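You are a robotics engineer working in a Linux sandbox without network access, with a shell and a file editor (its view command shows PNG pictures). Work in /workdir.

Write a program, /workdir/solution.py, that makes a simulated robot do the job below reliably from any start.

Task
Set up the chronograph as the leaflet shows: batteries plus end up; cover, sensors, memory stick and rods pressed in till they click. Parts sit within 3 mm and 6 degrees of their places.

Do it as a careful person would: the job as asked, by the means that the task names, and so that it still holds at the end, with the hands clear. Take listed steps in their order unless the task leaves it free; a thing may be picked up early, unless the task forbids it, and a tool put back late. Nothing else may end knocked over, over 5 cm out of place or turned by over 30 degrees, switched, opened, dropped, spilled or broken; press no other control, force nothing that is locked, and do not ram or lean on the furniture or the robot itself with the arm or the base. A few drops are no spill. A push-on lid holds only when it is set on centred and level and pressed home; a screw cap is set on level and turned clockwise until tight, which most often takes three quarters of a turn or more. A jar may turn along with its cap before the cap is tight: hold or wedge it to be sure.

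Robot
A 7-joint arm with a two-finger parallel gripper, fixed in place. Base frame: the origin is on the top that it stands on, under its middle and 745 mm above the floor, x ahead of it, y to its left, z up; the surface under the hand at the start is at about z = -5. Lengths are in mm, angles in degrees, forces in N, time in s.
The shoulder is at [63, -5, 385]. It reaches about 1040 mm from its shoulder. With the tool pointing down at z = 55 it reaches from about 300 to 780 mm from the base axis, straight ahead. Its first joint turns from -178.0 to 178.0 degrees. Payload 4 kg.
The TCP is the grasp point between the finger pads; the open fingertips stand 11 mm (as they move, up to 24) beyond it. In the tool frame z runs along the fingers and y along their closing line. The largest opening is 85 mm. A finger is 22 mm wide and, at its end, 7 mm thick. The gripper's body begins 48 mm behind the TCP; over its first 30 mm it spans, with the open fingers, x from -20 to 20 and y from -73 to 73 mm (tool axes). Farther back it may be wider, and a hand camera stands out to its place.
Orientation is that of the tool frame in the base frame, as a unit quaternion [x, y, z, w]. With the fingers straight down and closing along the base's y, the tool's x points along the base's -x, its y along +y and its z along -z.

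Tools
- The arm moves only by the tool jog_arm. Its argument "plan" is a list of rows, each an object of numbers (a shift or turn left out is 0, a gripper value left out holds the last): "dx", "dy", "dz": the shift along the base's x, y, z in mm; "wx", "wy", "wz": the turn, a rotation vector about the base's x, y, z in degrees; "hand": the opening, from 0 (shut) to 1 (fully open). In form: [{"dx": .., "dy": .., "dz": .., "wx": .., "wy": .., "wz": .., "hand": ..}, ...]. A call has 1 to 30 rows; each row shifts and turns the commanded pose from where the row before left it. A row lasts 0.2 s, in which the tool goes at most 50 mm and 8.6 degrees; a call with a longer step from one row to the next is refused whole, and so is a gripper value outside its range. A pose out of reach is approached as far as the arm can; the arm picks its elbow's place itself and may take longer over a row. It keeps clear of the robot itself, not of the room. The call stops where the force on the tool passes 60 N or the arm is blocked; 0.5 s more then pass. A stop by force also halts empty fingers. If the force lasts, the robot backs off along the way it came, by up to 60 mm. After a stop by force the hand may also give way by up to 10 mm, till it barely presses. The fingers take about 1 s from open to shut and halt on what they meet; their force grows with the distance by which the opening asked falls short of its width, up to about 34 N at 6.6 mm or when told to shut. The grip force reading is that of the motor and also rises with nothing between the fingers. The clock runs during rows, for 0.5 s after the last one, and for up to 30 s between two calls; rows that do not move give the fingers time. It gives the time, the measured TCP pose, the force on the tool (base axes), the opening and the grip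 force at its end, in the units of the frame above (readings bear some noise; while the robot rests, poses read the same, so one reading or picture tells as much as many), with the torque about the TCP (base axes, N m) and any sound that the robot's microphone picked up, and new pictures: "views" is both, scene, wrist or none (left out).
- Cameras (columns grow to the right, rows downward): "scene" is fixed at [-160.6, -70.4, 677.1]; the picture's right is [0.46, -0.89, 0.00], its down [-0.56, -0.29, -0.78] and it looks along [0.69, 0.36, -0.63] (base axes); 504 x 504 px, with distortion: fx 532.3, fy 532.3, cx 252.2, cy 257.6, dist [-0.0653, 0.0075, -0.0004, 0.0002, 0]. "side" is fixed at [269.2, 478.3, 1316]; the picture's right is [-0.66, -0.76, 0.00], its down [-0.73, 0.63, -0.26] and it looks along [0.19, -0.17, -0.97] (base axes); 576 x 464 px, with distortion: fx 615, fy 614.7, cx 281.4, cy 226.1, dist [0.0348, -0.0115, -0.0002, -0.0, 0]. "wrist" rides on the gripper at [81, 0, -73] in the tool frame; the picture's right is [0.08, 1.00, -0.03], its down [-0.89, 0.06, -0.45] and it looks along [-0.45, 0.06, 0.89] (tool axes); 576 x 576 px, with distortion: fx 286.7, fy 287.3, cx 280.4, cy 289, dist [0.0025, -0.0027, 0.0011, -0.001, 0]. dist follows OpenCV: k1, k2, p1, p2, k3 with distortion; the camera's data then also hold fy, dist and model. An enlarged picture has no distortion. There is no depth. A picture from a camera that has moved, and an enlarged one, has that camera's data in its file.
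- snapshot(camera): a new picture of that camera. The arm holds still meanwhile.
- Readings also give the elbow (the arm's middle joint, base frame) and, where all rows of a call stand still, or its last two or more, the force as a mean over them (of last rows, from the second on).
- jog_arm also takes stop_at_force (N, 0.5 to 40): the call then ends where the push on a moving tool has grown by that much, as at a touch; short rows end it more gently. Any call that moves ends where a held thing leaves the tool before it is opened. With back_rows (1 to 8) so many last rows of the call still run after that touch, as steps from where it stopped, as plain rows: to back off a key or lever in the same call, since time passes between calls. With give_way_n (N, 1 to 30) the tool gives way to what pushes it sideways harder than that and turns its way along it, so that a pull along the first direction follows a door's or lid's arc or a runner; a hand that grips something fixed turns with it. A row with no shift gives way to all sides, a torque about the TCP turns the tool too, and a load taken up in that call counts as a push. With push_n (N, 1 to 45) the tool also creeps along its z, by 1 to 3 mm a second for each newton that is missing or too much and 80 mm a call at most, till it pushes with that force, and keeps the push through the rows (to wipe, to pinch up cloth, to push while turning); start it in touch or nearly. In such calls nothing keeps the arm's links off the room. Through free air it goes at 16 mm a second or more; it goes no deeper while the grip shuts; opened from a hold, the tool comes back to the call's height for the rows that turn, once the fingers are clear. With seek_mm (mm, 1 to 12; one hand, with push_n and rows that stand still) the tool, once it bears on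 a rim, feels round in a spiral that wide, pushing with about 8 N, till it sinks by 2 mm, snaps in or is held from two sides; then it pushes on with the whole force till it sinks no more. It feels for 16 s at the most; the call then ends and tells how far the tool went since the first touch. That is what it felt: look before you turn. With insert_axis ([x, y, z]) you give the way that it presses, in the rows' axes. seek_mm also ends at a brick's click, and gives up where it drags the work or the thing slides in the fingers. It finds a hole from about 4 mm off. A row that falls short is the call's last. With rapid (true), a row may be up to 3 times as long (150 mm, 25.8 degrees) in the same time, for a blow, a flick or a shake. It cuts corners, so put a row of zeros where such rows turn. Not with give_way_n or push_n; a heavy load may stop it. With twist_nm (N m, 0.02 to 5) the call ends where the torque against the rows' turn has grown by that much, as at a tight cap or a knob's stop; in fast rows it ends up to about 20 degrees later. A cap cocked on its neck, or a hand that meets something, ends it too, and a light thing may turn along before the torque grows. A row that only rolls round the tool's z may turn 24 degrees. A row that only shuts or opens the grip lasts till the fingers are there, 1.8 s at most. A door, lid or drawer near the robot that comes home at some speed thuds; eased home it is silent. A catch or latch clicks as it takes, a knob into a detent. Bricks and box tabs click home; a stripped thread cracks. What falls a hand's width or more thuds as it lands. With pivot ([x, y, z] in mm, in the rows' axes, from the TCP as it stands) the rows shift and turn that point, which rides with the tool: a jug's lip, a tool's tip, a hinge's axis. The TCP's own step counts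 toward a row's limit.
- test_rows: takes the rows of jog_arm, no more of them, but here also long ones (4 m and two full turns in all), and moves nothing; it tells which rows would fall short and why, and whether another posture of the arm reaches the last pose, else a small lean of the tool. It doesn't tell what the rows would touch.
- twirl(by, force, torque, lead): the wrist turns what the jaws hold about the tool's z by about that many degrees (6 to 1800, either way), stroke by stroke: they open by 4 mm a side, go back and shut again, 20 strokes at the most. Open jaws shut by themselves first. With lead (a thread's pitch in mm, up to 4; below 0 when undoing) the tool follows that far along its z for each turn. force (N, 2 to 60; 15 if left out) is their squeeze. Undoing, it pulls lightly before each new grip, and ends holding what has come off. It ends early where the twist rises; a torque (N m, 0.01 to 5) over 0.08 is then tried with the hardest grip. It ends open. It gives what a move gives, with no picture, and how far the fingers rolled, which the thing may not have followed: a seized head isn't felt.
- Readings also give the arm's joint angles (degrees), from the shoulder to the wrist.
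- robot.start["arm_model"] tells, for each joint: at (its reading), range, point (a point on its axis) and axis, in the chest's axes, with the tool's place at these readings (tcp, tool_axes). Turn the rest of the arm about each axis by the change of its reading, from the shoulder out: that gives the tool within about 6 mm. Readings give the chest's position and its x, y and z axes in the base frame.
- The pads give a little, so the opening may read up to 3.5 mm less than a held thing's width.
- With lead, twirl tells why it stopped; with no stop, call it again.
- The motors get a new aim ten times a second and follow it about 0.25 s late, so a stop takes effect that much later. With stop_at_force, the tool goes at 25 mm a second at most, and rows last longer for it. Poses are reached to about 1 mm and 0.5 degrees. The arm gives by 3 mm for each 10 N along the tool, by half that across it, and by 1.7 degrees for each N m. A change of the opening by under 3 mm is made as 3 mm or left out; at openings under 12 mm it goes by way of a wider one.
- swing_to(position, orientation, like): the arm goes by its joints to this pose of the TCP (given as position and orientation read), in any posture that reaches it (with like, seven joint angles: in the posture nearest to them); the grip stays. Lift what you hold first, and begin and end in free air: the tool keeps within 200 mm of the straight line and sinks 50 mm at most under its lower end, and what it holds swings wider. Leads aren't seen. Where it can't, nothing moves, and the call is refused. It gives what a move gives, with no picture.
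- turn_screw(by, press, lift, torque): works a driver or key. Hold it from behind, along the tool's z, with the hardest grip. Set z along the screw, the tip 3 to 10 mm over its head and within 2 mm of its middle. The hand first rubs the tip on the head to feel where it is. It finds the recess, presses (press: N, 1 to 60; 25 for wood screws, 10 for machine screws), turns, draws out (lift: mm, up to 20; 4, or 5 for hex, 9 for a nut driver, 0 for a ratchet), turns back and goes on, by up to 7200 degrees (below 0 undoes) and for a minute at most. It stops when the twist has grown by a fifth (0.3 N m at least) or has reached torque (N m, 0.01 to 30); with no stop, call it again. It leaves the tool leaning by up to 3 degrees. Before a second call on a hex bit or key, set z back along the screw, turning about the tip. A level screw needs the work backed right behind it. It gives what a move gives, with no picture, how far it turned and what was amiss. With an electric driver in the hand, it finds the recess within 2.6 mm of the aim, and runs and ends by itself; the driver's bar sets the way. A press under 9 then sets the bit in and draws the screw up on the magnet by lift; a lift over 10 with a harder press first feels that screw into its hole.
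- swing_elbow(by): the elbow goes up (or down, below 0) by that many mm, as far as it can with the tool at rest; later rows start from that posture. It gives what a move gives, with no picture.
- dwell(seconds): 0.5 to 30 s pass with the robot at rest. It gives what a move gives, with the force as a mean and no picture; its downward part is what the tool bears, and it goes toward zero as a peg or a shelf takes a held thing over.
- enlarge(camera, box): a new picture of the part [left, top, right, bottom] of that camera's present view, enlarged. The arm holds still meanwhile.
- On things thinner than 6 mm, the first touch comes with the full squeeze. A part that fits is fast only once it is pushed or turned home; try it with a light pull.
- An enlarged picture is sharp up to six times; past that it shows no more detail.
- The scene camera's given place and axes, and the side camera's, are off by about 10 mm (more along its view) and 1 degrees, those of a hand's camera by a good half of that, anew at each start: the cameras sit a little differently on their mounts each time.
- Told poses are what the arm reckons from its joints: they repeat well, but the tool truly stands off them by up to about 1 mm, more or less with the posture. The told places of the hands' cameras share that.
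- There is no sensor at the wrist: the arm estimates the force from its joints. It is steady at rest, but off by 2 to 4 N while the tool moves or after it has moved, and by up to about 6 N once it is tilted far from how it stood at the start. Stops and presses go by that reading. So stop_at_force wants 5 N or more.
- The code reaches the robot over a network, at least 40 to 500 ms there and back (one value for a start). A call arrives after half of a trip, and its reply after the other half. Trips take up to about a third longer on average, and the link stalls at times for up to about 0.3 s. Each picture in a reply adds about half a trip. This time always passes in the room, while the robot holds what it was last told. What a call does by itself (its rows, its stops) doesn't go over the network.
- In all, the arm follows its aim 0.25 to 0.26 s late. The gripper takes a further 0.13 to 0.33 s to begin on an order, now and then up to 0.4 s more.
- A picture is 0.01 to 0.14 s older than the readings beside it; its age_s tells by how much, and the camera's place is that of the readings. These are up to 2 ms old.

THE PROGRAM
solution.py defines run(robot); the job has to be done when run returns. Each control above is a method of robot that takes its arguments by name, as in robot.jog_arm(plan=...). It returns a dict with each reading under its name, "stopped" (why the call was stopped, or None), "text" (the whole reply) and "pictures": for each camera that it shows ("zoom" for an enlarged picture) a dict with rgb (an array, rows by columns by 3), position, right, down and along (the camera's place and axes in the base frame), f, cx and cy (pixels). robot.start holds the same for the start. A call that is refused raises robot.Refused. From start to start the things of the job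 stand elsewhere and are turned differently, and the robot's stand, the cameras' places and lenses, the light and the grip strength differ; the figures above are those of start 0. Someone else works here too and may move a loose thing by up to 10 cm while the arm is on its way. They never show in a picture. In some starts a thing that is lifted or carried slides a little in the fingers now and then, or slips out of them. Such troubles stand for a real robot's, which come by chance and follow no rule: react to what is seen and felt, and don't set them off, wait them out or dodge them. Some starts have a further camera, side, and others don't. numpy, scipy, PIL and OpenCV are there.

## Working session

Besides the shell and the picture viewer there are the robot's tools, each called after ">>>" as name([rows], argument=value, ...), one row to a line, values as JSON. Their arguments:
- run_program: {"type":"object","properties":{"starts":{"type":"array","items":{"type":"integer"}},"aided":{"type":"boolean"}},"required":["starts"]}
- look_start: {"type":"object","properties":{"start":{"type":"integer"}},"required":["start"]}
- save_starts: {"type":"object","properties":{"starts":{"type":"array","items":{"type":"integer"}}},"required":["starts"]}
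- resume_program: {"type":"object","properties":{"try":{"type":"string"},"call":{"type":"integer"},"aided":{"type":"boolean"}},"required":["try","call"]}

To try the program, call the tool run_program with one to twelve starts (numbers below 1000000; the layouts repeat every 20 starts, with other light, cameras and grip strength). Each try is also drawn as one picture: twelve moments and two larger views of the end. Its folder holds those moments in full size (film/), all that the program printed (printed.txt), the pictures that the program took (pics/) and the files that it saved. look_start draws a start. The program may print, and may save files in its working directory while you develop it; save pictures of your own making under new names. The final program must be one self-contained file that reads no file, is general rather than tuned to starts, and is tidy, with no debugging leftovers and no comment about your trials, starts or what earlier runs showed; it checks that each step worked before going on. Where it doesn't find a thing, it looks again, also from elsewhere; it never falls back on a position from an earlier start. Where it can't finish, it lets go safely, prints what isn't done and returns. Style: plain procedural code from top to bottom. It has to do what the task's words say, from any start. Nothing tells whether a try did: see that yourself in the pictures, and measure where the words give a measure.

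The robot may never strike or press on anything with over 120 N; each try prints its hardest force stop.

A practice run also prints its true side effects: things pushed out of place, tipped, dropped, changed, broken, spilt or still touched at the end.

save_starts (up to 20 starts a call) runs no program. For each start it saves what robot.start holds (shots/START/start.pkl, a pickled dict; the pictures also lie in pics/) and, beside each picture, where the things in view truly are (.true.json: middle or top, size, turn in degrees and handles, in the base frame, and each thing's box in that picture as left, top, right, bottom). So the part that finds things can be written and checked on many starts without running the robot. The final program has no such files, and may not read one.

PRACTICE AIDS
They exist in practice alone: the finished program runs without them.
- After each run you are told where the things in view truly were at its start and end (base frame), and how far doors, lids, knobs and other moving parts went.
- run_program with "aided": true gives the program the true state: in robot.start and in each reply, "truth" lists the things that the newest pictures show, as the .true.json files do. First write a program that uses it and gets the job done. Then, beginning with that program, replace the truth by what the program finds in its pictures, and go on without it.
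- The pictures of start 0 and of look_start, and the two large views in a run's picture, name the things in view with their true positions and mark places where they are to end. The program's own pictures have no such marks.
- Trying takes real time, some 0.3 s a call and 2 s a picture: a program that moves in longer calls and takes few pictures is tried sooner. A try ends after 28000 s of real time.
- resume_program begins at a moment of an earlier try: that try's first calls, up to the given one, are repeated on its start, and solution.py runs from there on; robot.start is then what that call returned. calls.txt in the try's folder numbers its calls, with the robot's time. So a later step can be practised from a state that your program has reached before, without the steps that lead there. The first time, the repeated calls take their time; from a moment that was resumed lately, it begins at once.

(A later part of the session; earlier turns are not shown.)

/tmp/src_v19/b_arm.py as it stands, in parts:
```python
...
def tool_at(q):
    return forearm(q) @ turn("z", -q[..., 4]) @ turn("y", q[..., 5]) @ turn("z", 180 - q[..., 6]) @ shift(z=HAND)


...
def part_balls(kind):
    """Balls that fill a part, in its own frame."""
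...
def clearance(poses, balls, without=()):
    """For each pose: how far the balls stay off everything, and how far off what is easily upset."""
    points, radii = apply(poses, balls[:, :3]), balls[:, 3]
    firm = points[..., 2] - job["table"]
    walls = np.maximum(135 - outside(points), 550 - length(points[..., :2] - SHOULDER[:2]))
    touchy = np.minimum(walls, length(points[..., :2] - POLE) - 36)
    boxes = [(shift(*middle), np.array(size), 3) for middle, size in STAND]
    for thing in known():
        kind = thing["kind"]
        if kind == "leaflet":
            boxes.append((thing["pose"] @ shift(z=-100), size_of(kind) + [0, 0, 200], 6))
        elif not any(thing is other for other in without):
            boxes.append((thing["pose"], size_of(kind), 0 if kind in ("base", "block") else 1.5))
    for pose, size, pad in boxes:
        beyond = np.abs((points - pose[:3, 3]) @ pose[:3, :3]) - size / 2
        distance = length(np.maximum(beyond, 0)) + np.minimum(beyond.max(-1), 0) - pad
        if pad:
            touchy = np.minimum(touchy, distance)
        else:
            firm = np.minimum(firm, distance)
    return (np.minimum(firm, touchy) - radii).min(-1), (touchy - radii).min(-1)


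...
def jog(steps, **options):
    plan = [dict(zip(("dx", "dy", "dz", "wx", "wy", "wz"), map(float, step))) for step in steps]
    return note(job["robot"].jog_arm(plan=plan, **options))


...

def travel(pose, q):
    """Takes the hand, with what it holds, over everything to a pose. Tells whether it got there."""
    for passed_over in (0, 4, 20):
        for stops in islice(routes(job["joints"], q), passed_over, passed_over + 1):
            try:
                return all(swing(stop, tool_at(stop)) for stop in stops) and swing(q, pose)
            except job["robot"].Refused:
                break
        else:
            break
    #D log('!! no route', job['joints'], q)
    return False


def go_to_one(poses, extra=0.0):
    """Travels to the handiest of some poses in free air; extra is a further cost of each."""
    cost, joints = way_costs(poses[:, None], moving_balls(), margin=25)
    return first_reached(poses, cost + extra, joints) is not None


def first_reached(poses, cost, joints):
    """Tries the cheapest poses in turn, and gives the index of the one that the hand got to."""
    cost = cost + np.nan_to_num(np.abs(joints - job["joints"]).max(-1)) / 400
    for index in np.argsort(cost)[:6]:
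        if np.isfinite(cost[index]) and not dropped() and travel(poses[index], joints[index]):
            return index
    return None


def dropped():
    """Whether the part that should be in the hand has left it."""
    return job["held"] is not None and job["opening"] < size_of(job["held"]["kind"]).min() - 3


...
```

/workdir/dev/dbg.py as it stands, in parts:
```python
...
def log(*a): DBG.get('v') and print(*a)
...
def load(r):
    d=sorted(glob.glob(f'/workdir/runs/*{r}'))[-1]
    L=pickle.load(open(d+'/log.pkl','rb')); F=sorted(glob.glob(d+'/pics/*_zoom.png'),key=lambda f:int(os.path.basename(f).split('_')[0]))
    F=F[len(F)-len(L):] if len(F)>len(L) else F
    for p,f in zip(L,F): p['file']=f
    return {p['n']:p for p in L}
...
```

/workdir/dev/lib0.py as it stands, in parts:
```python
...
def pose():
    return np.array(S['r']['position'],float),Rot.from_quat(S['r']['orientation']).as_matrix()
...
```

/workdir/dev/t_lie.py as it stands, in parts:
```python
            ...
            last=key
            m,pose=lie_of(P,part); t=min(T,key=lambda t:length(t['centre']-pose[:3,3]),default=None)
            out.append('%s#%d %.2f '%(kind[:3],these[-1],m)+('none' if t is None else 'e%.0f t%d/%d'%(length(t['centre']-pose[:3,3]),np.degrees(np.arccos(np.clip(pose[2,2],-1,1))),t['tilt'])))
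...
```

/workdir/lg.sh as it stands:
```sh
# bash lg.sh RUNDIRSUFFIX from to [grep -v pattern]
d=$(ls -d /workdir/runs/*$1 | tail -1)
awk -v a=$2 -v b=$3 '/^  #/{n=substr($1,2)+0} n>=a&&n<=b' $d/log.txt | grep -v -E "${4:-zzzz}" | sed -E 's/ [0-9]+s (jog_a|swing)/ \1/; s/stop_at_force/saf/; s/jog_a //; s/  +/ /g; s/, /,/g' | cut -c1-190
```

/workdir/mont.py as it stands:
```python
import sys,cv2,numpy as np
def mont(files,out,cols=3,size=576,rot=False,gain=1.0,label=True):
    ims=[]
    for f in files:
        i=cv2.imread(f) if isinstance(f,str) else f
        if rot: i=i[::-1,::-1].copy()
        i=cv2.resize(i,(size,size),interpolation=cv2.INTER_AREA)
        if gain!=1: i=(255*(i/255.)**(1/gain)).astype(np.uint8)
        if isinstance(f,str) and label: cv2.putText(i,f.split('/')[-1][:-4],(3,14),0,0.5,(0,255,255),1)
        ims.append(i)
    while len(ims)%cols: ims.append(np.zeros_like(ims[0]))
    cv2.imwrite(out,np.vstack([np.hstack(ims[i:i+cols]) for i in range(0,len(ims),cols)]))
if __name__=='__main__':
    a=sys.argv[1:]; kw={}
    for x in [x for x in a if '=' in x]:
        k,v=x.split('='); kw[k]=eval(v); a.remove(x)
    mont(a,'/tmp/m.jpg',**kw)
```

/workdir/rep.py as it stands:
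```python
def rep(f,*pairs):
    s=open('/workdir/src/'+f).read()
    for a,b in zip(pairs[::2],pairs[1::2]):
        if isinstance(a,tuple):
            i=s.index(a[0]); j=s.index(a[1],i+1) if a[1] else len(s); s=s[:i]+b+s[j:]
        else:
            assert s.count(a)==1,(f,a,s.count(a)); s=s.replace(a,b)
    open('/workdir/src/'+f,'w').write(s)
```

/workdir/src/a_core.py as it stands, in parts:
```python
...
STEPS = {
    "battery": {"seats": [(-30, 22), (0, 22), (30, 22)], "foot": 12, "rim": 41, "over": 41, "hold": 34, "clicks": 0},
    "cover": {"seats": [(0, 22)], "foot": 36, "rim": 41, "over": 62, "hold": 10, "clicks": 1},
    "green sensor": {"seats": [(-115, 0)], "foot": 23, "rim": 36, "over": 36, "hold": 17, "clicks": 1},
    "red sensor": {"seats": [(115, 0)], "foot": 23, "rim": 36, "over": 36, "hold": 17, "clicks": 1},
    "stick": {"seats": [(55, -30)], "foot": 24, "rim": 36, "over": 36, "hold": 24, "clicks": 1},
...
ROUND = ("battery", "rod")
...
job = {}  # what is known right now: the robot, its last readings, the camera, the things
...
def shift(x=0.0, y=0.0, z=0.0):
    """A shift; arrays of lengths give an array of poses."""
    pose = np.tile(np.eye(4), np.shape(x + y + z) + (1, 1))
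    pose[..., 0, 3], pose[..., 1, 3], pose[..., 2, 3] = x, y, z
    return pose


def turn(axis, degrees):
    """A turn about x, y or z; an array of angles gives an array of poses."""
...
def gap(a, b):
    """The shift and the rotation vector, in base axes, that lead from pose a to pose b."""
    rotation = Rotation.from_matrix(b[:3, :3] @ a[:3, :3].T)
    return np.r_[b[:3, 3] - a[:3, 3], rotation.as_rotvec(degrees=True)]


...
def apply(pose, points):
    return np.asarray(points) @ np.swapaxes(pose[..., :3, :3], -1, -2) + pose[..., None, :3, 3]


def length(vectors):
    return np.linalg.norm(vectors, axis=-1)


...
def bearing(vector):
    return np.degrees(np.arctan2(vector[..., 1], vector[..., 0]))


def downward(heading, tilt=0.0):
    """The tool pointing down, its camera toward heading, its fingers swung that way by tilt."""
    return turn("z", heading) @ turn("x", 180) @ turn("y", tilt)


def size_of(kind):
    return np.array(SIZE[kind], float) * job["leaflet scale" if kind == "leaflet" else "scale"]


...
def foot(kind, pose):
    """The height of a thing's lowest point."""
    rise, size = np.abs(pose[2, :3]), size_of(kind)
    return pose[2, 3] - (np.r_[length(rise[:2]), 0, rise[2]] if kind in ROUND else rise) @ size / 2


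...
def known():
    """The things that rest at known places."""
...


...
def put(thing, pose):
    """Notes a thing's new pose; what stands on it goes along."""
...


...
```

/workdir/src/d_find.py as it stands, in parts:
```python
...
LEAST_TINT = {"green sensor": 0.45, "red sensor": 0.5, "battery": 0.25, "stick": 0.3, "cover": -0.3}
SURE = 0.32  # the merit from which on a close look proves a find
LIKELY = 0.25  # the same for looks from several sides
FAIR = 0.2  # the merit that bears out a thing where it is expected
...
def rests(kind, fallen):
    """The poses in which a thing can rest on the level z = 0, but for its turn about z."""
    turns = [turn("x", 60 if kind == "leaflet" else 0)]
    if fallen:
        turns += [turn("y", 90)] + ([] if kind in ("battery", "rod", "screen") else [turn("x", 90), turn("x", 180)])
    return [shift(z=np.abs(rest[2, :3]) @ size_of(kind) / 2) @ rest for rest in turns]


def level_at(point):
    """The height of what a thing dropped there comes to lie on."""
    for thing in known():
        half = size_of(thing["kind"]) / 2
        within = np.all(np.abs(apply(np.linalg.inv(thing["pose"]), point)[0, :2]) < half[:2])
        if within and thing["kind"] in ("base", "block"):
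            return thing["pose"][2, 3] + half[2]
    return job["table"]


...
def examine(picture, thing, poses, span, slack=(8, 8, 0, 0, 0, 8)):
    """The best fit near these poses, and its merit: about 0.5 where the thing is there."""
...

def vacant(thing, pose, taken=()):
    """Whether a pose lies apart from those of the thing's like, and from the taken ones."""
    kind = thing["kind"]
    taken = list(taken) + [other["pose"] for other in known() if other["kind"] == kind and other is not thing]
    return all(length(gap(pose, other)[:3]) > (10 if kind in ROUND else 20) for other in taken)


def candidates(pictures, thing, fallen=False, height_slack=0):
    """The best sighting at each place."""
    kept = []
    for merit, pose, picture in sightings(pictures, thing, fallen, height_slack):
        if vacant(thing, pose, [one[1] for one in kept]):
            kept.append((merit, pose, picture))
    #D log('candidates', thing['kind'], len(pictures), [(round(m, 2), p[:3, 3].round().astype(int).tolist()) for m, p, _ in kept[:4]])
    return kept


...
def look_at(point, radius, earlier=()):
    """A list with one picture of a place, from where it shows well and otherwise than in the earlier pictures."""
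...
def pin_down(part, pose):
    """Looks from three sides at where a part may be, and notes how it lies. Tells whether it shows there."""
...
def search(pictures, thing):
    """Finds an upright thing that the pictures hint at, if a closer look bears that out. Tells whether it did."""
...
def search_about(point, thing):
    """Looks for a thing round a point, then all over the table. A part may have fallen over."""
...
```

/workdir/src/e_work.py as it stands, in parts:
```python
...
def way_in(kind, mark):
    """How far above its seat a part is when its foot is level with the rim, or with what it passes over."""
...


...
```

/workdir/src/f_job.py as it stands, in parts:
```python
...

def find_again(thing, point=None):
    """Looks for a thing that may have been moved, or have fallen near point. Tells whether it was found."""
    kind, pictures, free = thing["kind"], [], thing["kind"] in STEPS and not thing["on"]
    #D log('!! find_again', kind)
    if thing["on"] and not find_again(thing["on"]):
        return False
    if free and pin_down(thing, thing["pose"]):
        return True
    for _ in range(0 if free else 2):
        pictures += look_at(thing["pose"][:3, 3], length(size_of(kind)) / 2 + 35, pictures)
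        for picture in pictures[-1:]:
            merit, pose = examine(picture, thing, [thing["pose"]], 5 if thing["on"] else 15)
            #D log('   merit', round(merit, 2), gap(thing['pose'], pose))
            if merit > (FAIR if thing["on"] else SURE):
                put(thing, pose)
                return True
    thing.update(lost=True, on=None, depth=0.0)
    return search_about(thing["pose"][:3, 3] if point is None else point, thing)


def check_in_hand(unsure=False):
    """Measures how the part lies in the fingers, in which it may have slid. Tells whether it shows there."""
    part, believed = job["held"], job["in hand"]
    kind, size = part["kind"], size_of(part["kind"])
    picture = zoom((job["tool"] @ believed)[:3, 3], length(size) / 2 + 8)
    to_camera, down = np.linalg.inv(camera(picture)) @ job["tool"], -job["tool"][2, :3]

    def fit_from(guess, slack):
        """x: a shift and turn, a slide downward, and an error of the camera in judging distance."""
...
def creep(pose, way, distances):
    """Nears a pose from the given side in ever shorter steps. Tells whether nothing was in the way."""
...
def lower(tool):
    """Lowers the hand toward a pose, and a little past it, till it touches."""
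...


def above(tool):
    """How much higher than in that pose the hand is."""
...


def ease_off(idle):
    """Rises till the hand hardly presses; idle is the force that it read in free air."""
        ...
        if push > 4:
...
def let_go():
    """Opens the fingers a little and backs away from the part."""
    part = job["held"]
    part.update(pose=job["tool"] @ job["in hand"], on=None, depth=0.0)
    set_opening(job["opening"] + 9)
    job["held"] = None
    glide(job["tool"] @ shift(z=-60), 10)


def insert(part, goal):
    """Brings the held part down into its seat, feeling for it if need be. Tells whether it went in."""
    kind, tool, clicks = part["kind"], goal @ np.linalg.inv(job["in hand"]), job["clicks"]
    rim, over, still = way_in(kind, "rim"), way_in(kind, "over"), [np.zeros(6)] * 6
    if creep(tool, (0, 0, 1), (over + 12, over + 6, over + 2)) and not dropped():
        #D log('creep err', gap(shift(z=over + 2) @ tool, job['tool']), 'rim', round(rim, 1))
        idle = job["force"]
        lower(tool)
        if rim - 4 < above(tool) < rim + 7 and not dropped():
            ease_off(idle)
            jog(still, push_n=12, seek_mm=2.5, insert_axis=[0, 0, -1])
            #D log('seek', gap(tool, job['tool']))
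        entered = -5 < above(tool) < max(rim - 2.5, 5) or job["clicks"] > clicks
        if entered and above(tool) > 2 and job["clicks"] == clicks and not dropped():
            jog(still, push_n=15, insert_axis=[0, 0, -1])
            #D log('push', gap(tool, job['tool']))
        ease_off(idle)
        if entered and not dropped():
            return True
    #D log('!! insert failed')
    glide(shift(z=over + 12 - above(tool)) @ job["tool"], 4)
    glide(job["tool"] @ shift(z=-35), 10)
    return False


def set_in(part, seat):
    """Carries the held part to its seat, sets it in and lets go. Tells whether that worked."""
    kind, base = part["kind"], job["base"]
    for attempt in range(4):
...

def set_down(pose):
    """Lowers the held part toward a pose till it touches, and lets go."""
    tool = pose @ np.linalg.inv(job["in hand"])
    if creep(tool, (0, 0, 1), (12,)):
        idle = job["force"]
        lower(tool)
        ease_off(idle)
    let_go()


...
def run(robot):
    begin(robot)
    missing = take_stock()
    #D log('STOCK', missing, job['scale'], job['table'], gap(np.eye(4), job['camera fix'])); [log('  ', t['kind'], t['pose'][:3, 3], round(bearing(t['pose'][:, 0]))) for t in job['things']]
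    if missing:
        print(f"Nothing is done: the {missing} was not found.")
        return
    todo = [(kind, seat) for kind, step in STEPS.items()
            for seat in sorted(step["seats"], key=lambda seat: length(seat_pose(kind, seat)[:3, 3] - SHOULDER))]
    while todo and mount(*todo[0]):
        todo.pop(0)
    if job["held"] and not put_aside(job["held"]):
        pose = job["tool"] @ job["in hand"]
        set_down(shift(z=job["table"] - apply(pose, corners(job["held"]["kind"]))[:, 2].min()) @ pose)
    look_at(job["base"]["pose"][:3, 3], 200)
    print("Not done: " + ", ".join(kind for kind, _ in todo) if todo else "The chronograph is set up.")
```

```bash
cd /workdir && python3 - <<'E'
from rep import rep
rep('b_arm.py',
'''def travel(pose, q):
    """Takes the hand, with what it holds, over everything to a pose. Tells whether it got there."""
''','''def take_route(pose, q):
    """Swings to a posture by a clear route, or by another where that is refused. Tells whether it got there."""
''',
'''def go_to_one(''','''def flips(q):
    """Whether a loaded wrist would, on the way to q, bend to its other side while it is twisted; it can't."""
    now = job["joints"]
    return (job["held"] is not None) & (q[..., 5] * now[5] < 0) & (abs(q[..., 4] + now[4]) > 50)


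def travel(pose, q):
    """Takes the hand, with what it holds, over everything to a pose. Tells whether it got there."""
    for end in (job["joints"], q) if flips(q) else ():
        untwisted = np.array([bearing(job["base"]["pose"][:3, 3]), -5, 0, 125, 0, 25 * np.sign(end[5]), end[6]])
        if not take_route(tool_at(untwisted), untwisted):
            return False
    return take_route(pose, q)


def go_to_one(''',
'''.max(-1)) / 400
''','''.max(-1)) / 400 + flips(joints)
''')
E
cat > dev/flip.py <<'E'

# ======== development: prefer a flipped wrist when taking
_plans=plans; _awk=awkwardness
def plans(part,seat):
    global awkwardness
    awkwardness=lambda q:_awk(q)+2.5*(q[...,5]>0)+1.5*(abs(q[...,4])<70)
    try: return _plans(part,seat)
    finally: awkwardness=_awk
E
bash lg.sh 027_start56 1620 1720 "pic |REFUSED|no route|creep" | grep -E -v "^ #[0-9]+ (swing|saf=12|d=)" | cut -c1-140 | head -40;  bash lg.sh 027_start49 795 828 "pic |REFUSED|no route|creep" | cut -c1-150
```

```text
 first 0.91 [-0.04 0.09 -0.02 0.02 -0.2 -0.21 2.89 -0.18]
in_hand rod 0.91 [-2.08 0.1 2.03 0.02 -0.2 -0.21] 3.2
 first 0.84 [ 0. 0.08 -0.01 -0.01 0.02 0.14 -1.37 0.33]
in_hand rod 0.84 [-0.96 0.08 -0.98 -0.01 0.02 0.14] 1.4
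base 0.86 [-0. 0.3 0. 0. 0. -0.16]
 #1641 saf=7 d=[-0.1,-0.1,-34.8] -> [469.3,319.1,138.0] F [-1.2,2.0,-0.8] w 12.0 stopped in row 7: touch
touch [ 0.69 0.3 22.21 0.05 0.09 0.25]
 #1642 push_n=12 seek_mm=2.5 d=[0.0,0.0,0.0] -> [470.5,319.1,137.8] F [-3.7,3.7,5.6] w 12.0 the tool went since the first touch: [0.9,0.0,-0
seek [ 1.89 0.3 22.01 0.56 0.53 -0.18]
 #1643 push_n=15 d=[0.0,0.0,0.0] -> [471.4,319.1,137.7] F [-4.3,1.2,14.6] w 12.0
push [ 2.79 0.3 21.91 0.53 0.75 -0.02]
touch rod 0.0
 #1653 saf=7 d=[-0.3,-0.0,-21.9] -> [446.3,325.5,171.4] F [0.5,-0.3,-1.5] w 0.0
touch [-0.12 0.34 -8.73 0.32 0.13 -0.28]
pressed [-0.12 0.34 -8.73 0.32 0.13 -0.28] [ 0.9 -0.2 -0.1] False
touch rod 0.0
 #1660 saf=7 d=[-0.3,0.3,-22.3] -> [446.5,324.9,172.1] F [-0.1,-1.3,-2.0] w 0.0
touch [ 0.08 -0.26 -8.03 0.21 0.08 0. ]
pressed [ 0.08 -0.26 -8.03 0.21 0.08 0. ] [ 0.9 -1.8 -1. ] False
!! NOT HOME
!! NOT SEATED rod
== fetch rod (115,38) [1.7,1.7,1.7]
close_look rod 0.06 [ 0.88 -0.1 0. 0. 0. 0. ]
!! find_again rod
!! find_again base
 merit 0.35 [-0.24 0.11 0. 0. 0. 0.17]
 merit 0.0 [ 2.65 -8.78 0. 0. 0. 0. ]
 merit 0.11 [-1.77 7.88 -0. 0. 0. -0. ]
candidates rod 1 [(0.4,[731,312,23]),(0.32,[729,263,23]),(0.3,[446,270,105]),(0.3,[624,126,23])]
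lie_of rod 0.11 [608.61 300.3 21.36] up [-1. -0. -0.05] foot 19.3
lie_of rod 0.08 [649.96 269.64 81.78] up [ 0.02 -0.03 1. ] foot 13.6
lie_of rod 0.34 [574.35 307.2 10.17] up [-0.99 0.01 0.14] foot 1.2
lie_of rod 0.35 [574.33 307.07 8.93] up [-0.99 0.01 0.14] foot 0.0
== fetch rod (115,38) [10.3,10.9,11.5]
close_look rod 0.51 [ 0.62 -1.19 -0. 0. -0. 0.01]
 #1706 saf=35 d=[0.0,0.0,8.0] -> [544.6,318.9,40.9] F [1.9,-2.6,-3.4] w 12.4
 first 0.84 [-0.03 0.22 -0.01 -0.07 -0.09 0.62 1.64 -0.25]
in_hand rod 0.84 [-1.13 0.19 1.21 -0.07 -0.09 0.62] 2.0
 first 0.84 [-0.01 0.14 0. 0.05 -0.02 -0.44 -0.3 -0.11]
in_hand rod 0.84 [-0.2 0.13 -0.23 0.05 -0.02 -0.44] 0.7
 #795 d=[0.1,0.0,40.0] -> [546.9,-175.1,68.1] F [1.4,-1.0,-1.4] w 38.0
 first 0.87 [ 0.07 -0.21 0.01 -0.02 -0.06 0.11 0.99 1.17]
in_hand screen 0.87 [ 0.08 -0.2 1. -0.02 -0.06 0.11] 1.1
 #797 swing -> [467.4,-68.3,259.4] F [0.1,-1.2,-0.8] w 38.0 q [-11 24 -2 106 1 50 71]
 #798 swing -> [467.4,-69.2,218.4] F [-1.8,-0.4,1.5] w 38.0 q [-11 28 -2 109 1 43 71]
 first 0.93 [ 0.06 -0.08 0. 0. -0.12 0.04 0.05 1.11]
in_hand screen 0.93 [ 0.06 -0.08 0.05 0. -0.12 0.04] 0.2
base 0.83 [-0.18 -0.17 0. 0. 0. -0.07]
 #802 saf=12 d=[-0.3,-0.3,-35.3] -> [467.7,-68.6,182.8] F [0.4,-1.0,2.0] w 38.0
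 #803 saf=12 d=[-0.2,-0.9,-5.1] -> [467.0,-69.9,178.6] F [1.4,-1.1,2.0] w 38.0
 #804 saf=12 d=[0.5,0.4,-4.9] -> [467.8,-69.4,173.2] F [-0.3,-0.3,2.7] w 38.0
 #805 saf=7 d=[-0.3,-0.1,-25.2] -> [467.7,-70.3,168.2] F [0.6,0.3,1.2] w 38.0 stopped in row 8: touch
touch [ 0.2 -0.76 12.22 -0.23 -0.24 -0.21]
 #806 push_n=12 seek_mm=2.5 d=[0.0,0.0,0.0] -> [464.0,-72.5,155.0] F [3.3,4.2,5.4] w 38.0 the tool went since the first touch: [-4.0,-2.6,-0.1]
seek [-3.5 -2.96 -0.98 -0.25 -0.65 -1.44]
 #807 d=[0,0,0] -> [463.9,-72.4,154.9] F [0.9,0.5,-0.3] w 46.8
 #808 d=[-0.7,0.2,60.0] -> [459.9,-74.3,212.0] F [0.4,-0.1,0.1] w 46.8
 #809 d=[0,0,0] -> [459.9,-74.3,211.8] F [0.4,0.0,0.1] w 0.0
 #810 swing -> [467.2,-69.6,208.1] F [0.1,-1.0,2.0] w 0.0 q [-10 29 0 109 0 42 71]
touch screen 0.0
 #811 saf=12 d=[-0.1,-0.1,-20.1] -> [467.1,-69.5,188.4] F [-0.3,-0.9,2.1] w 0.0
 #812 saf=12 d=[-0.0,-0.2,-6.4] -> [467.2,-70.1,181.3] F [1.3,-0.1,1.9] w 0.0
 #813 saf=7 d=[-0.1,0.4,-21.3] -> [467.3,-70.5,168.4] F [0.1,-0.1,3.0] w 0.0 stopped in row 13: touch
touch [ 0.23 -0.77 0.38 -0.06 0.1 -0. ]
pressed [ 0.23 -0.77 0.38 -0.06 0.1 -0. ] [-1.2 0. 1.1] True
 #814 d=[0.0,0.0,0.0] -> [467.3,-70.5,168.4] F [0.3,-0.1,2.1] w 0.0
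 #815 d=[-0.2,0.8,49.6] -> [467.3,-69.4,217.7] F [0.7,1.1,0.0] w 0.0
close_look screen 0.53 [-2.99 -2.49 0. 0. 0. -1.35]
 #817 swing -> [529.5,-35.3,402.4] F [0.8,-0.4,-2.4] w 0.0 q [-5 22 0 79 0 78 34]
close_look screen 0.57 [-3.09 -2.35 0. 0. 0. -1.39]
 #820 swing -> [430.4,-130.0,402.1] F [2.6,1.1,1.3] w 0.0 q [ -18 12 1 94 0 74 -100]
close_look screen 0.66 [-2.83 -2.15 0. 0. 0. -1.42]
 #823 swing -> [400.4,50.4,373.9] F [0.6,-2.3,0.2] w 0.0 q [ 18 5 -4 109 17 64 91]
close_look screen 0.16 [-0.25 2.5 0. 0. 0. -1.37]
 #826 swing -> [534.2,-189.6,374.4] F [0.4,1.6,-0.8] w 0.0 q [-26 39 1 59 -9 95 -33]
!! NOT SEATED screen
== fetch screen (115,0) [1.8,1.9,2.1]
 #828 d=[0,0,0] -> [534.3,-189.4,374.1] F [0.5,1.6,-0.7] w 51.2
```

```bash
cd /workdir && python3 - <<'E'
import glob,re
for f in sorted(glob.glob('runs/01[79]*/log.txt')+glob.glob('runs/02[3467]*/log.txt')):
    L=open(f).read().split('\n'); o=[]
    for i,l in enumerate(L):
        if l.startswith('== fetch'): k=l[9:12]
        if ' rim ' in l and l.startswith('creep'): rim=float(l.split()[-1])
        if l.startswith('touch ['): t=[float(v) for v in l[7:-1].split()]
        if l.startswith('seek'):
            s=[float(v) for v in l[6:-1].split()]; w=re.search(r'first touch: \[(.*?)\]',L[i-1])
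            o.append('%s %.1f>%.1f xy%.1f dz%s%s'%(k,t[2]-rim,s[2],(s[0]**2+s[1]**2)**.5,w and w[1].split(',')[2].strip(),'S' if 'snap' in L[i-1] else ''))
    if o: print(f[5:8]+f[14:16],' | '.join(o))
E
```

```text
01721 cov 0.4>0.4 xy1.7 dz-4.9 | sti -0.2>5.7 xy2.1 dz-4.3
01723 cov -2.7>1.9 xy1.0 dz0.1 | gre -0.8>2.1 xy0.8 dz0.1 | sti -3.0>0.8 xy0.5 dz-7.1S | rod -0.2>1.2 xy3.9 dz-21.7
01724 cov -3.4>1.6 xy0.7 dz0.2 | rod -0.3>-0.1 xy0.8 dz-1.1S
01725 cov 0.1>0.6 xy0.1 dz-4.8S | sti -0.8>0.1 xy0.4 dz-11.9S
01926 cov 0.2>1.4 xy3.0 dz-4.1 | sti -0.8>0.3 xy0.3 dz-1.2S
01927 cov -3.7>1.3 xy0.6 dz0.3 | sti -2.3>5.6 xy0.7 dz-4.1
01929 cov -3.3>1.5 xy1.9 dz0.0 | rod -0.0>1.0 xy1.6 dz-0.2
01930 cov -0.8>0.6 xy1.0 dz-0.2 | sti -0.0>5.5 xy0.5 dz-6.4
01931 cov -2.4>2.5 xy2.1 dz0.1 | rod -0.3>1.0 xy1.5 dz-0.1
02340 cov -0.1>-0.1 xy0.3 dz-4.7S | rod -0.2>0.8 xy1.9 dz0.0
02342 sti -1.0>4.9 xy0.6 dz-5.0
02358 cov 0.7>0.4 xy1.2 dz-5.0S | gre -1.2>1.6 xy0.6 dz-10.2 | sti -0.7>4.2 xy0.6 dz-7.2 | rod 0.0>0.2 xy1.8 dz-24.1S
02359 cov -3.8>0.6 xy0.8 dz-0.1
02441 sti -0.8>-0.2 xy0.7 dz-5.6S
02454 cov -1.1>0.0 xy2.0 dz-3.8 | sti -1.4>3.5 xy0.3 dz-7.3
02647 cov -0.2>-0.3 xy0.3 dz-4.6S | rod 0.1>1.2 xy2.3 dz-22.7
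02650 cov 0.1>-0.2 xy0.7 dz-4.8S
02657 cov -1.4>-1.6 xy1.2 dz-5.1S | sti 0.8>0.5 xy3.0 dz-11.9S
02746 sti 0.6>4.2 xy3.8 dz-9.2
02749 scr -2.6>-1.0 xy4.6 dz-0.1
02756 sti -1.4>-0.1 xy0.4 dz-5.0S | rod -2.7>22.0 xy1.9 dz-0.3 | rod -0.7>24.0 xy4.2 dz-0.3
```

```bash
cd /workdir && python3 - <<'E'
import glob,re,collections
T=collections.defaultdict(list); E=collections.defaultdict(list)
for f in sorted(glob.glob('runs/01[79]*/log.txt')+glob.glob('runs/02[0-7]*/log.txt')):
    L=open(f).read().split('\n'); cur=None
    for i,l in enumerate(L):
        if l.startswith('== fetch'): k=l[9:12]
        if ' rim ' in l and l.startswith('creep'): cur=[]; rim=float(l.split()[-1])
        elif cur is not None and re.match(r'(touch|seek|push) \[',l): cur.append(float(l.split('[')[1].split()[2]))
        elif cur and not l.startswith(' '): T[k].append(round(cur[0])); E[k].append(round(cur[-1])); cur=None
for k in T: print(k,'first',sorted(collections.Counter(T[k]).items()),'\n    last',sorted(collections.Counter(E[k]).items()))
E
```

```text
bat first [(-4, 2), (-2, 1), (-1, 2), (0, 82), (1, 3), (2, 2), (3, 1), (5, 1), (26, 1)] 
    last [(-4, 2), (-2, 2), (-1, 2), (0, 82), (1, 3), (2, 2), (3, 1), (5, 1)]
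cov first [(0, 2), (1, 8), (2, 3), (3, 1), (4, 3), (5, 6), (6, 3), (7, 1), (27, 9), (28, 10), (29, 8), (30, 1)] 
    last [(-2, 1), (0, 9), (1, 14), (2, 3), (27, 9), (28, 10), (29, 8), (30, 1)]
gre first [(0, 3), (1, 12), (2, 13), (11, 1), (12, 2)] 
    last [(0, 3), (1, 12), (2, 16)]
red first [(0, 3), (1, 12), (2, 14), (3, 1), (9, 1)] 
    last [(-2, 1), (0, 3), (1, 13), (2, 14)]
sti first [(-7, 1), (1, 1), (2, 1), (3, 4), (4, 3), (5, 3), (6, 2), (7, 1), (8, 1), (9, 1), (10, 3), (11, 4), (12, 5), (13, 2)] 
    last [(-7, 1), (-1, 2), (0, 10), (1, 7), (2, 3), (3, 2), (4, 2), (5, 5)]
rod first [(-3, 1), (-2, 1), (-1, 6), (0, 10), (1, 62), (2, 9), (3, 9), (4, 4), (6, 1), (16, 2), (22, 1), (23, 4), (24, 5), (25, 2), (27, 4), (28, 2), (29, 1), (30, 1)] 
    last [(-3, 1), (-2, 1), (-1, 6), (0, 14), (1, 69), (2, 10), (3, 12), (6, 1), (16, 2), (22, 1), (24, 1), (25, 1), (26, 1), (27, 3), (28, 1), (29, 1)]
scr first [(-10, 2), (-9, 6), (-8, 12), (-7, 8), (-1, 1), (0, 30), (1, 25), (2, 2), (4, 1), (12, 1)] 
    last [(-10, 2), (-9, 6), (-8, 12), (-7, 8), (-1, 2), (0, 30), (1, 25), (2, 2), (3, 1)]
```

```bash
cd /workdir && python3 - <<'E'
from rep import rep
rep('f_job.py',
('def insert(part, goal):',"    #D log('!! insert failed')"),
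'''def insert(part, goal):
    """Brings the held part down into its seat, feeling for it if need be. Tells whether it went in."""
    kind, tool, clicks = part["kind"], goal @ np.linalg.inv(job["in hand"]), job["clicks"]
    rim, over, still = way_in(kind, "rim"), way_in(kind, "over"), [np.zeros(6)] * 6

    def halted(low, high):
        """Whether the part stands that high over its seat, still held and not clicked in."""
        return low < above(tool) < high and job["clicks"] == clicks and not dropped()

    if creep(tool, (0, 0, 1), (over + 12, over + 6, over + 2)) and not dropped():
        #D log('creep err', gap(shift(z=over + 2) @ tool, job['tool']), 'rim', round(rim, 1))
        idle, at_rim = job["force"], (max(rim - 4, 3), rim + 7)
        lower(tool)
        if halted(*at_rim):
            ease_off(idle)
            lower(tool)
        if halted(*at_rim):
            ease_off(idle)
            jog(still, push_n=12, seek_mm=2.5, insert_axis=[0, 0, -1])
            #D log('seek', gap(tool, job['tool']))
        if halted(2, max(rim - 2.5, 5)):
            jog(still, push_n=15, insert_axis=[0, 0, -1])
            #D log('push', gap(tool, job['tool']))
        entered = halted(-5, np.clip(rim - 2.5, 5, 10)) or job["clicks"] > clicks
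        ease_off(idle)
        if entered and not dropped():
            return True
''')
E
bash lg.sh 027_start46 672 768 "pic |creep|saf=12" | grep -v -E "^ #[0-9]+ swing.*\]$" | cut -c1-140 | head -60
```

```text
candidates stick 1 [(0.4,[555,202,34])]
lie_of stick 0.47 [554.56 201.83 33.53] up [-1. 0. 0.] foot 25.6
== fetch rod (55,-30) [2.1,2.1,2.1]
 #679 d=[0,0,0] -> [486.7,73.5,264.9] F [-0.1,-0.5,-0.6] w 24.8
close_look rod 0.4 [-0.07 -0.79 0. 0. 0. 0. ]
 #682 saf=12 d=[-0.0,-0.2,-43.0] -> [519.8,256.0,151.1] F [-0.5,-1.6,0.9] w 24.8
 #683 saf=12 d=[-0.2,-0.7,-15.9] -> [519.2,255.3,135.2] F [0.4,-1.4,-0.2] w 24.8
 #684 saf=12 d=[0.4,-0.0,-6.0] -> [519.9,255.5,129.0] F [0.1,-0.3,-1.0] w 24.8
 #685 d=[0,0,0] -> [519.8,255.6,129.0] F [0.1,-0.3,-0.8] w 12.8
 #686 saf=35 d=[0.0,0.0,29.3] -> [520.5,255.1,157.9] F [0.2,0.6,-2.8] w 12.8
 #687 d=[-0.1,0.2,40.0] -> [520.4,255.1,199.0] F [-0.8,-0.7,-1.8] w 12.8
!! put_aside 48 [0. 0. 1.] 0.0
!! DROP rod [512.33 249.68 162.08]
 #689 d=[0,0,0] -> [513.0,249.6,210.4] F [-0.8,-1.6,-2.2] w 16.4
 #690 d=[0,0,0] -> [513.0,249.6,210.3] F [-0.9,-1.5,-2.2] w 0.0
!! put_aside 48 [0. 0. 1.] 0.0
!! dropped
!! find_again rod
!! find_again block
 merit 0.41 [ 0.78 -0.94 0. 0. 0. 0.26]
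 merit 0.18 [-1.4 4.17 -0. 0. 0. -0. ]
 merit 0.0 [ 6.58 -1.99 0. 0. 0. 0. ]
candidates rod 1 [(0.51,[590,362,5]),(0.22,[613,364,30]),(0.15,[526,413,30]),(0.13,[532,187,102])]
lie_of rod 0.54 [586.78 339. 30.33] up [-1. 0. 0.] foot 25.6
lie_of rod 0.57 [586.25 339.56 30.33] up [-1. 0. 0.] foot 25.6
== fetch rod (55,-30) [2.1,2.1,2.1]
 #711 d=[0,0,0] -> [518.4,210.6,261.8] F [0.3,0.9,0.5] w 24.8
close_look rod 0.36 [-1.44 0.88 0. 0. 0. 0. ]
 #714 saf=12 d=[-1.6,1.4,-43.1] -> [521.4,198.3,150.8] F [0.5,0.4,-0.1] w 24.8
 #715 saf=12 d=[0.5,-1.0,-15.6] -> [522.4,197.9,134.7] F [0.2,0.2,0.1] w 24.8
 #716 saf=12 d=[-0.5,-0.6,-5.5] -> [521.5,197.0,129.6] F [0.6,-0.4,-0.3] w 24.8
 #717 d=[0,0,0] -> [521.6,197.0,129.7] F [0.6,-0.4,-0.2] w 12.8
 #718 saf=35 d=[0.0,0.0,29.3] -> [521.4,196.9,159.0] F [-0.1,0.3,-0.4] w 12.8
 #719 d=[0.1,0.1,40.0] -> [521.8,196.8,199.4] F [-0.5,-0.3,0.1] w 12.8
!! put_aside 48 [0. 0. 1.] 0.0
!! DROP rod [533.55 115.79 127.48]
 #721 d=[0,0,0] -> [533.4,116.1,176.8] F [0.2,0.4,0.5] w 16.4
 #722 d=[0,0,0] -> [534.0,116.0,178.3] F [0.2,0.5,2.6] w 0.0
!! put_aside 48 [0. 0. 1.] 0.0
!! dropped
!! find_again rod
!! find_again block
 #723 swing -> [535.8,116.3,194.1] F [1.4,0.2,2.7] w 0.0 q [14 38 0 95 1 47 2] stopped: the held thing left the tool
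 merit 0.54 [-0.54 0.39 0. 0. 0. -0.3 ]
 merit 0.0 [-6.46 2.25 0. 0. 0. -0. ]
 merit 0.07 [ 1.19 -4.45 0. 0. 0. -0. ]
candidates rod 1 [(0.29,[329,175,5]),(0.24,[311,177,5]),(0.21,[548,194,5]),(0.2,[346,168,5])]
lie_of rod 0.16 [376.75 159.34 4.72] up [-1. 0. 0.] foot 0.0
lie_of rod 0.2 [333.94 175.64 12.21] up [-1. -0. 0.03] foot 5.4
lie_of rod 0.25 [376.3 160.33 7.25] up [-1. -0. -0.01] foot 1.4
lie_of rod 0.2 [531.1 120.32 75.43] up [-0.04 0.04 1. ] foot -1.0
lie_of rod 0.29 [534.46 116.18 78.89] up [-0. 0. 1.] foot 2.6
lie_of rod 0.38 [533.85 115.92 76.24] up [-0. 0. 1.] foot -0.0
== fetch stick (55,-30) [10.4,10.4,10.4]
 #768 d=[0,0,0] -> [389.3,111.2,310.4] F [-0.3,-0.8,-0.3] w 22.0
```

```bash
cd /workdir && sed -i 's/lie_of(P,part)/lie_of(P,part,part["pose"])/' dev/t_lie.py && python3 - <<'E'
from rep import rep
rep('a_core.py',
'''def downward(heading''','''def off_box(points, pose, size):
    """How far points lie outside a box; below 0 inside it."""
    beyond = np.abs((points - pose[:3, 3]) @ pose[:3, :3]) - size / 2
    return length(np.maximum(beyond, 0)) + np.minimum(beyond.max(-1), 0)


def downward(heading''')
rep('b_arm.py',
'''        beyond = np.abs((points - pose[:3, 3]) @ pose[:3, :3]) - size / 2
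        distance = length(np.maximum(beyond, 0)) + np.minimum(beyond.max(-1), 0) - pad
''','''        distance = off_box(points, pose, size) - pad
''')
rep('d_find.py',
('def vacant(thing','def candidates('),
'''def apart(kind, pose, others):
    """Whether a pose is too far from all the others to be that of the same thing."""
    return all(length(gap(pose, other)[:3]) > (10 if kind in ROUND else 20) for other in others)


def vacant(thing, pose):
    """Whether a thing can be at a pose: none of its like is there, and if it has fallen over, nothing solid."""
    kind, others = thing["kind"], [other for other in known() if other is not thing]
    if kind in STEPS and pose[2, 2] < 0.8:
        core = apply(pose, part_balls(kind)[:, :3])
        if any(off_box(core, other["pose"], size_of(other["kind"])).min() < 3 for other in others):
            return False
    return apart(kind, pose, [other["pose"] for other in others if other["kind"] == kind])


''',
'if vacant(thing, pose, [one[1] for one in kept]):','if apart(thing["kind"], pose, [one[1] for one in kept]):')
rep('f_job.py',
('def find_again(thing','def check_in_hand('),
'''def still_there(thing):
    """Whether a look from above, or a second one, shows a thing about where it was. Notes its pose."""
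    pictures = []
    for _ in range(2):
        pictures += look_at(thing["pose"][:3, 3], length(size_of(thing["kind"])) / 2 + 35, pictures)
        for picture in pictures[-1:]:
            merit, pose = examine(picture, thing, [thing["pose"]], 5 if thing["on"] else 15)
            #D log('   merit', round(merit, 2), gap(thing['pose'], pose))
            if merit > (FAIR if thing["on"] else SURE):
                put(thing, pose)
                return True
    return False


def find_again(thing, guess=None):
    """Looks for a thing that may have been moved, or have fallen to a guessed pose. Tells whether it was found."""
    is_part, guess = thing["kind"] in STEPS, thing["pose"] if guess is None else guess
    #D log('!! find_again', thing['kind'])
    if thing["on"] and not find_again(thing["on"]):
        return False
    if (thing["on"] or not is_part) and still_there(thing):
        return True
    thing.update(lost=True, on=None, depth=0.0)
    return is_part and pin_down(thing, guess) or search_about(guess[:3, 3], thing)


''',
'''def set_down(pose):''','''def below_hand():
    """The pose of the held part, were it straight below on what lies there."""
    pose = job["tool"] @ job["in hand"]
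    return shift(z=level_at(pose[:3, 3]) - foot(job["held"]["kind"], pose)) @ pose


def set_down(pose):''',
'''        job["held"] = None
        if not find_again(taken, np.r_[job["tool"][:2, 3], job["table"]]):''',
'''        guess = below_hand() if dropped() else taken["pose"]
        job["held"] = None
        if not find_again(taken, guess):''',
('        pose = job["tool"] @ job["in hand"]\n        set_down(','    look_at(job["base"]'),'        set_down(below_hand())\n')
E
export OMP_NUM_THREADS=1 OPENBLAS_NUM_THREADS=1; (timeout 560 python3 dev/t_lie.py rod 027_start56 > /tmp/a.txt 2>&1 & timeout 560 python3 dev/t_lie.py rod 027_start46 027_start49 > /tmp/b.txt 2>&1; wait); cat /tmp/a.txt /tmp/b.txt | sed 's/rod//g'
```

```text
027_start56 #801 0.25 e16 t76/70 | #807 0.11 e158 t90/70 | #813 0.09 none | #819 0.04 e160 t0/70 | #843 0.12 e151 t0/70 | #849 0.10 none | #855 0.13 e254 t90/70 | #887 0.10 none | #894 0.04 e133 t4/70 | #900 0.15 e6 t81/70 | #912 0.12 none | #944 0.08 none | #950 0.09 none | #956 0.15 none | #962 0.05 none | #989 0.07 e74 t3/0 | #995 0.11 none | #1001 0.14 none | #1007 0.00 none | #1033 0.08 e202 t90/70 | #1039 0.33 e1 t0/0 | #1045 0.08 e34 t0/0 | #1087 0.06 none | #1095 0.09 none | #1101 0.18 none | #1107 0.13 none | #1115 0.04 none | #1121 0.00 none | #1127 0.03 none | #1134 0.12 e202 t90/70 | #1140 0.18 e24 t70/70 | #1164 0.07 none | #1170 0.12 e113 t3/70 | #1176 0.07 none | #1182 0.26 e14 t82/70 | #1188 0.10 e17 t85/70 | #1209 0.38 e1 t90/90 | #1263 0.39 e1 t90/90 | #1321 0.40 e1 t90/90 | #1375 0.39 e1 t90/90 | #1396 0.45 e1 t90/90 | #1450 0.47 e1 t90/90 | #1468 0.47 e1 t90/90 | #1505 0.46 e1 t90/90 | #1522 0.47 e1 t90/90 | #1590 0.46 e1 t90/90 | #1607 0.45 e1 t90/90 | #1679 0.08 none | #1685 0.08 none | #1691 0.15 none | #1697 0.04 e151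 t0/82
027_start46 #704 0.30 e2 t90/90 | #710 0.17 e79 t88/90 | #737 0.14 none | #743 0.20 none | #749 0.20 none | #755 0.20 none | #761 0.29 e2 t0/0 | #767 0.36 e2 t0/0 | #815 0.55 e2 t90/90 | #913 0.14 none | #919 0.15 none | #925 0.22 none | #931 0.18 none | #947 0.08 none | #953 0.36 e2 t0/0
027_start49 #639 0.40 e0 t0/0 | #645 0.38 e0 t0/0 | #706 0.18 none | #712 0.15 none | #718 0.26 e0 t0/0 | #724 0.43 e1 t0/0
```

```bash
cd /workdir && python3 - <<'E'
from rep import rep
rep('d_find.py',
('    if fallen:\n        turns +=','def level_at'),
'''    if fallen:
        turns += [turn(axis, angle) for axis, angle in FALLS.get(kind, (("y", 90), ("x", 90), ("x", 180)))]
    return [shift(z=-foot(kind, rest)) @ rest for rest in turns]


''',
'''SURE = 0.32''','''FALLS = {  # the turns by which parts fall over, but for those that can lie on every face
    "battery": [("y", 90)], "screen": [("y", 90)], "rod": [("y", 90), ("y", 72), ("y", 108)],
}
SURE = 0.32''')
E
export OMP_NUM_THREADS=1 OPENBLAS_NUM_THREADS=1; (timeout 570 python3 dev/t_lie.py rod 027_start56 > /tmp/a.txt 2>&1 & timeout 570 python3 dev/t_lie.py rod 027_start46 027_start49 > /tmp/b.txt 2>&1; wait); cat /tmp/a.txt /tmp/b.txt | sed 's/rod//g' | sed -E 's/#[0-9]+ 0\.(0[0-9]|1[0-5]) none \| //g'
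```

```text
027_start56 #801 0.25 e16 t76/70 | #807 0.22 e4 t108/70 | #819 0.05 e155 t72/70 | #843 0.13 e174 t108/70 | #855 0.12 e140 t3/70 | #894 0.47 e1 t70/70 | #900 0.23 e133 t109/70 | #989 0.07 e74 t3/0 | #1033 0.24 e2 t108/70 | #1039 0.33 e1 t0/0 | #1045 0.08 e34 t0/0 | #1101 0.18 none | #1134 0.12 e202 t90/70 | #1140 0.18 e24 t70/70 | #1170 0.07 e155 t108/70 | #1182 0.32 e2 t72/70 | #1188 0.23 e5 t108/70 | #1209 0.38 e1 t90/90 | #1263 0.39 e1 t90/90 | #1321 0.40 e1 t90/90 | #1375 0.39 e1 t90/90 | #1396 0.45 e1 t90/90 | #1450 0.47 e1 t90/90 | #1468 0.47 e1 t90/90 | #1505 0.46 e1 t90/90 | #1522 0.47 e1 t90/90 | #1590 0.46 e1 t90/90 | #1607 0.45 e1 t90/90 | #1697 0.14 e16 t108/82
027_start46 #704 0.30 e2 t90/90 | #710 0.17 e79 t88/90 | #743 0.20 none | #749 0.20 none | #755 0.20 none | #761 0.29 e2 t0/0 | #767 0.36 e2 t0/0 | #815 0.55 e2 t90/90 | #925 0.22 none | #931 0.18 none | #953 0.36 e2 t0/0
027_start49 #639 0.40 e0 t0/0 | #645 0.38 e0 t0/0 | #706 0.18 none | #718 0.26 e0 t0/0 | #724 0.43 e1 t0/0
```

```bash
cd /workdir && python3 - <<'E'
exec(open('/workdir/dev/dbg.py').read())
L=load('027_start56'); ims=[cv2.resize(cv2.imread(L[n]['file']),(300,300),interpolation=cv2.INTER_AREA) for n in (803,805,807,1396)]
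cv2.imwrite('/tmp/m.jpg',np.hstack(ims))
E
```

```text
(no output)
```

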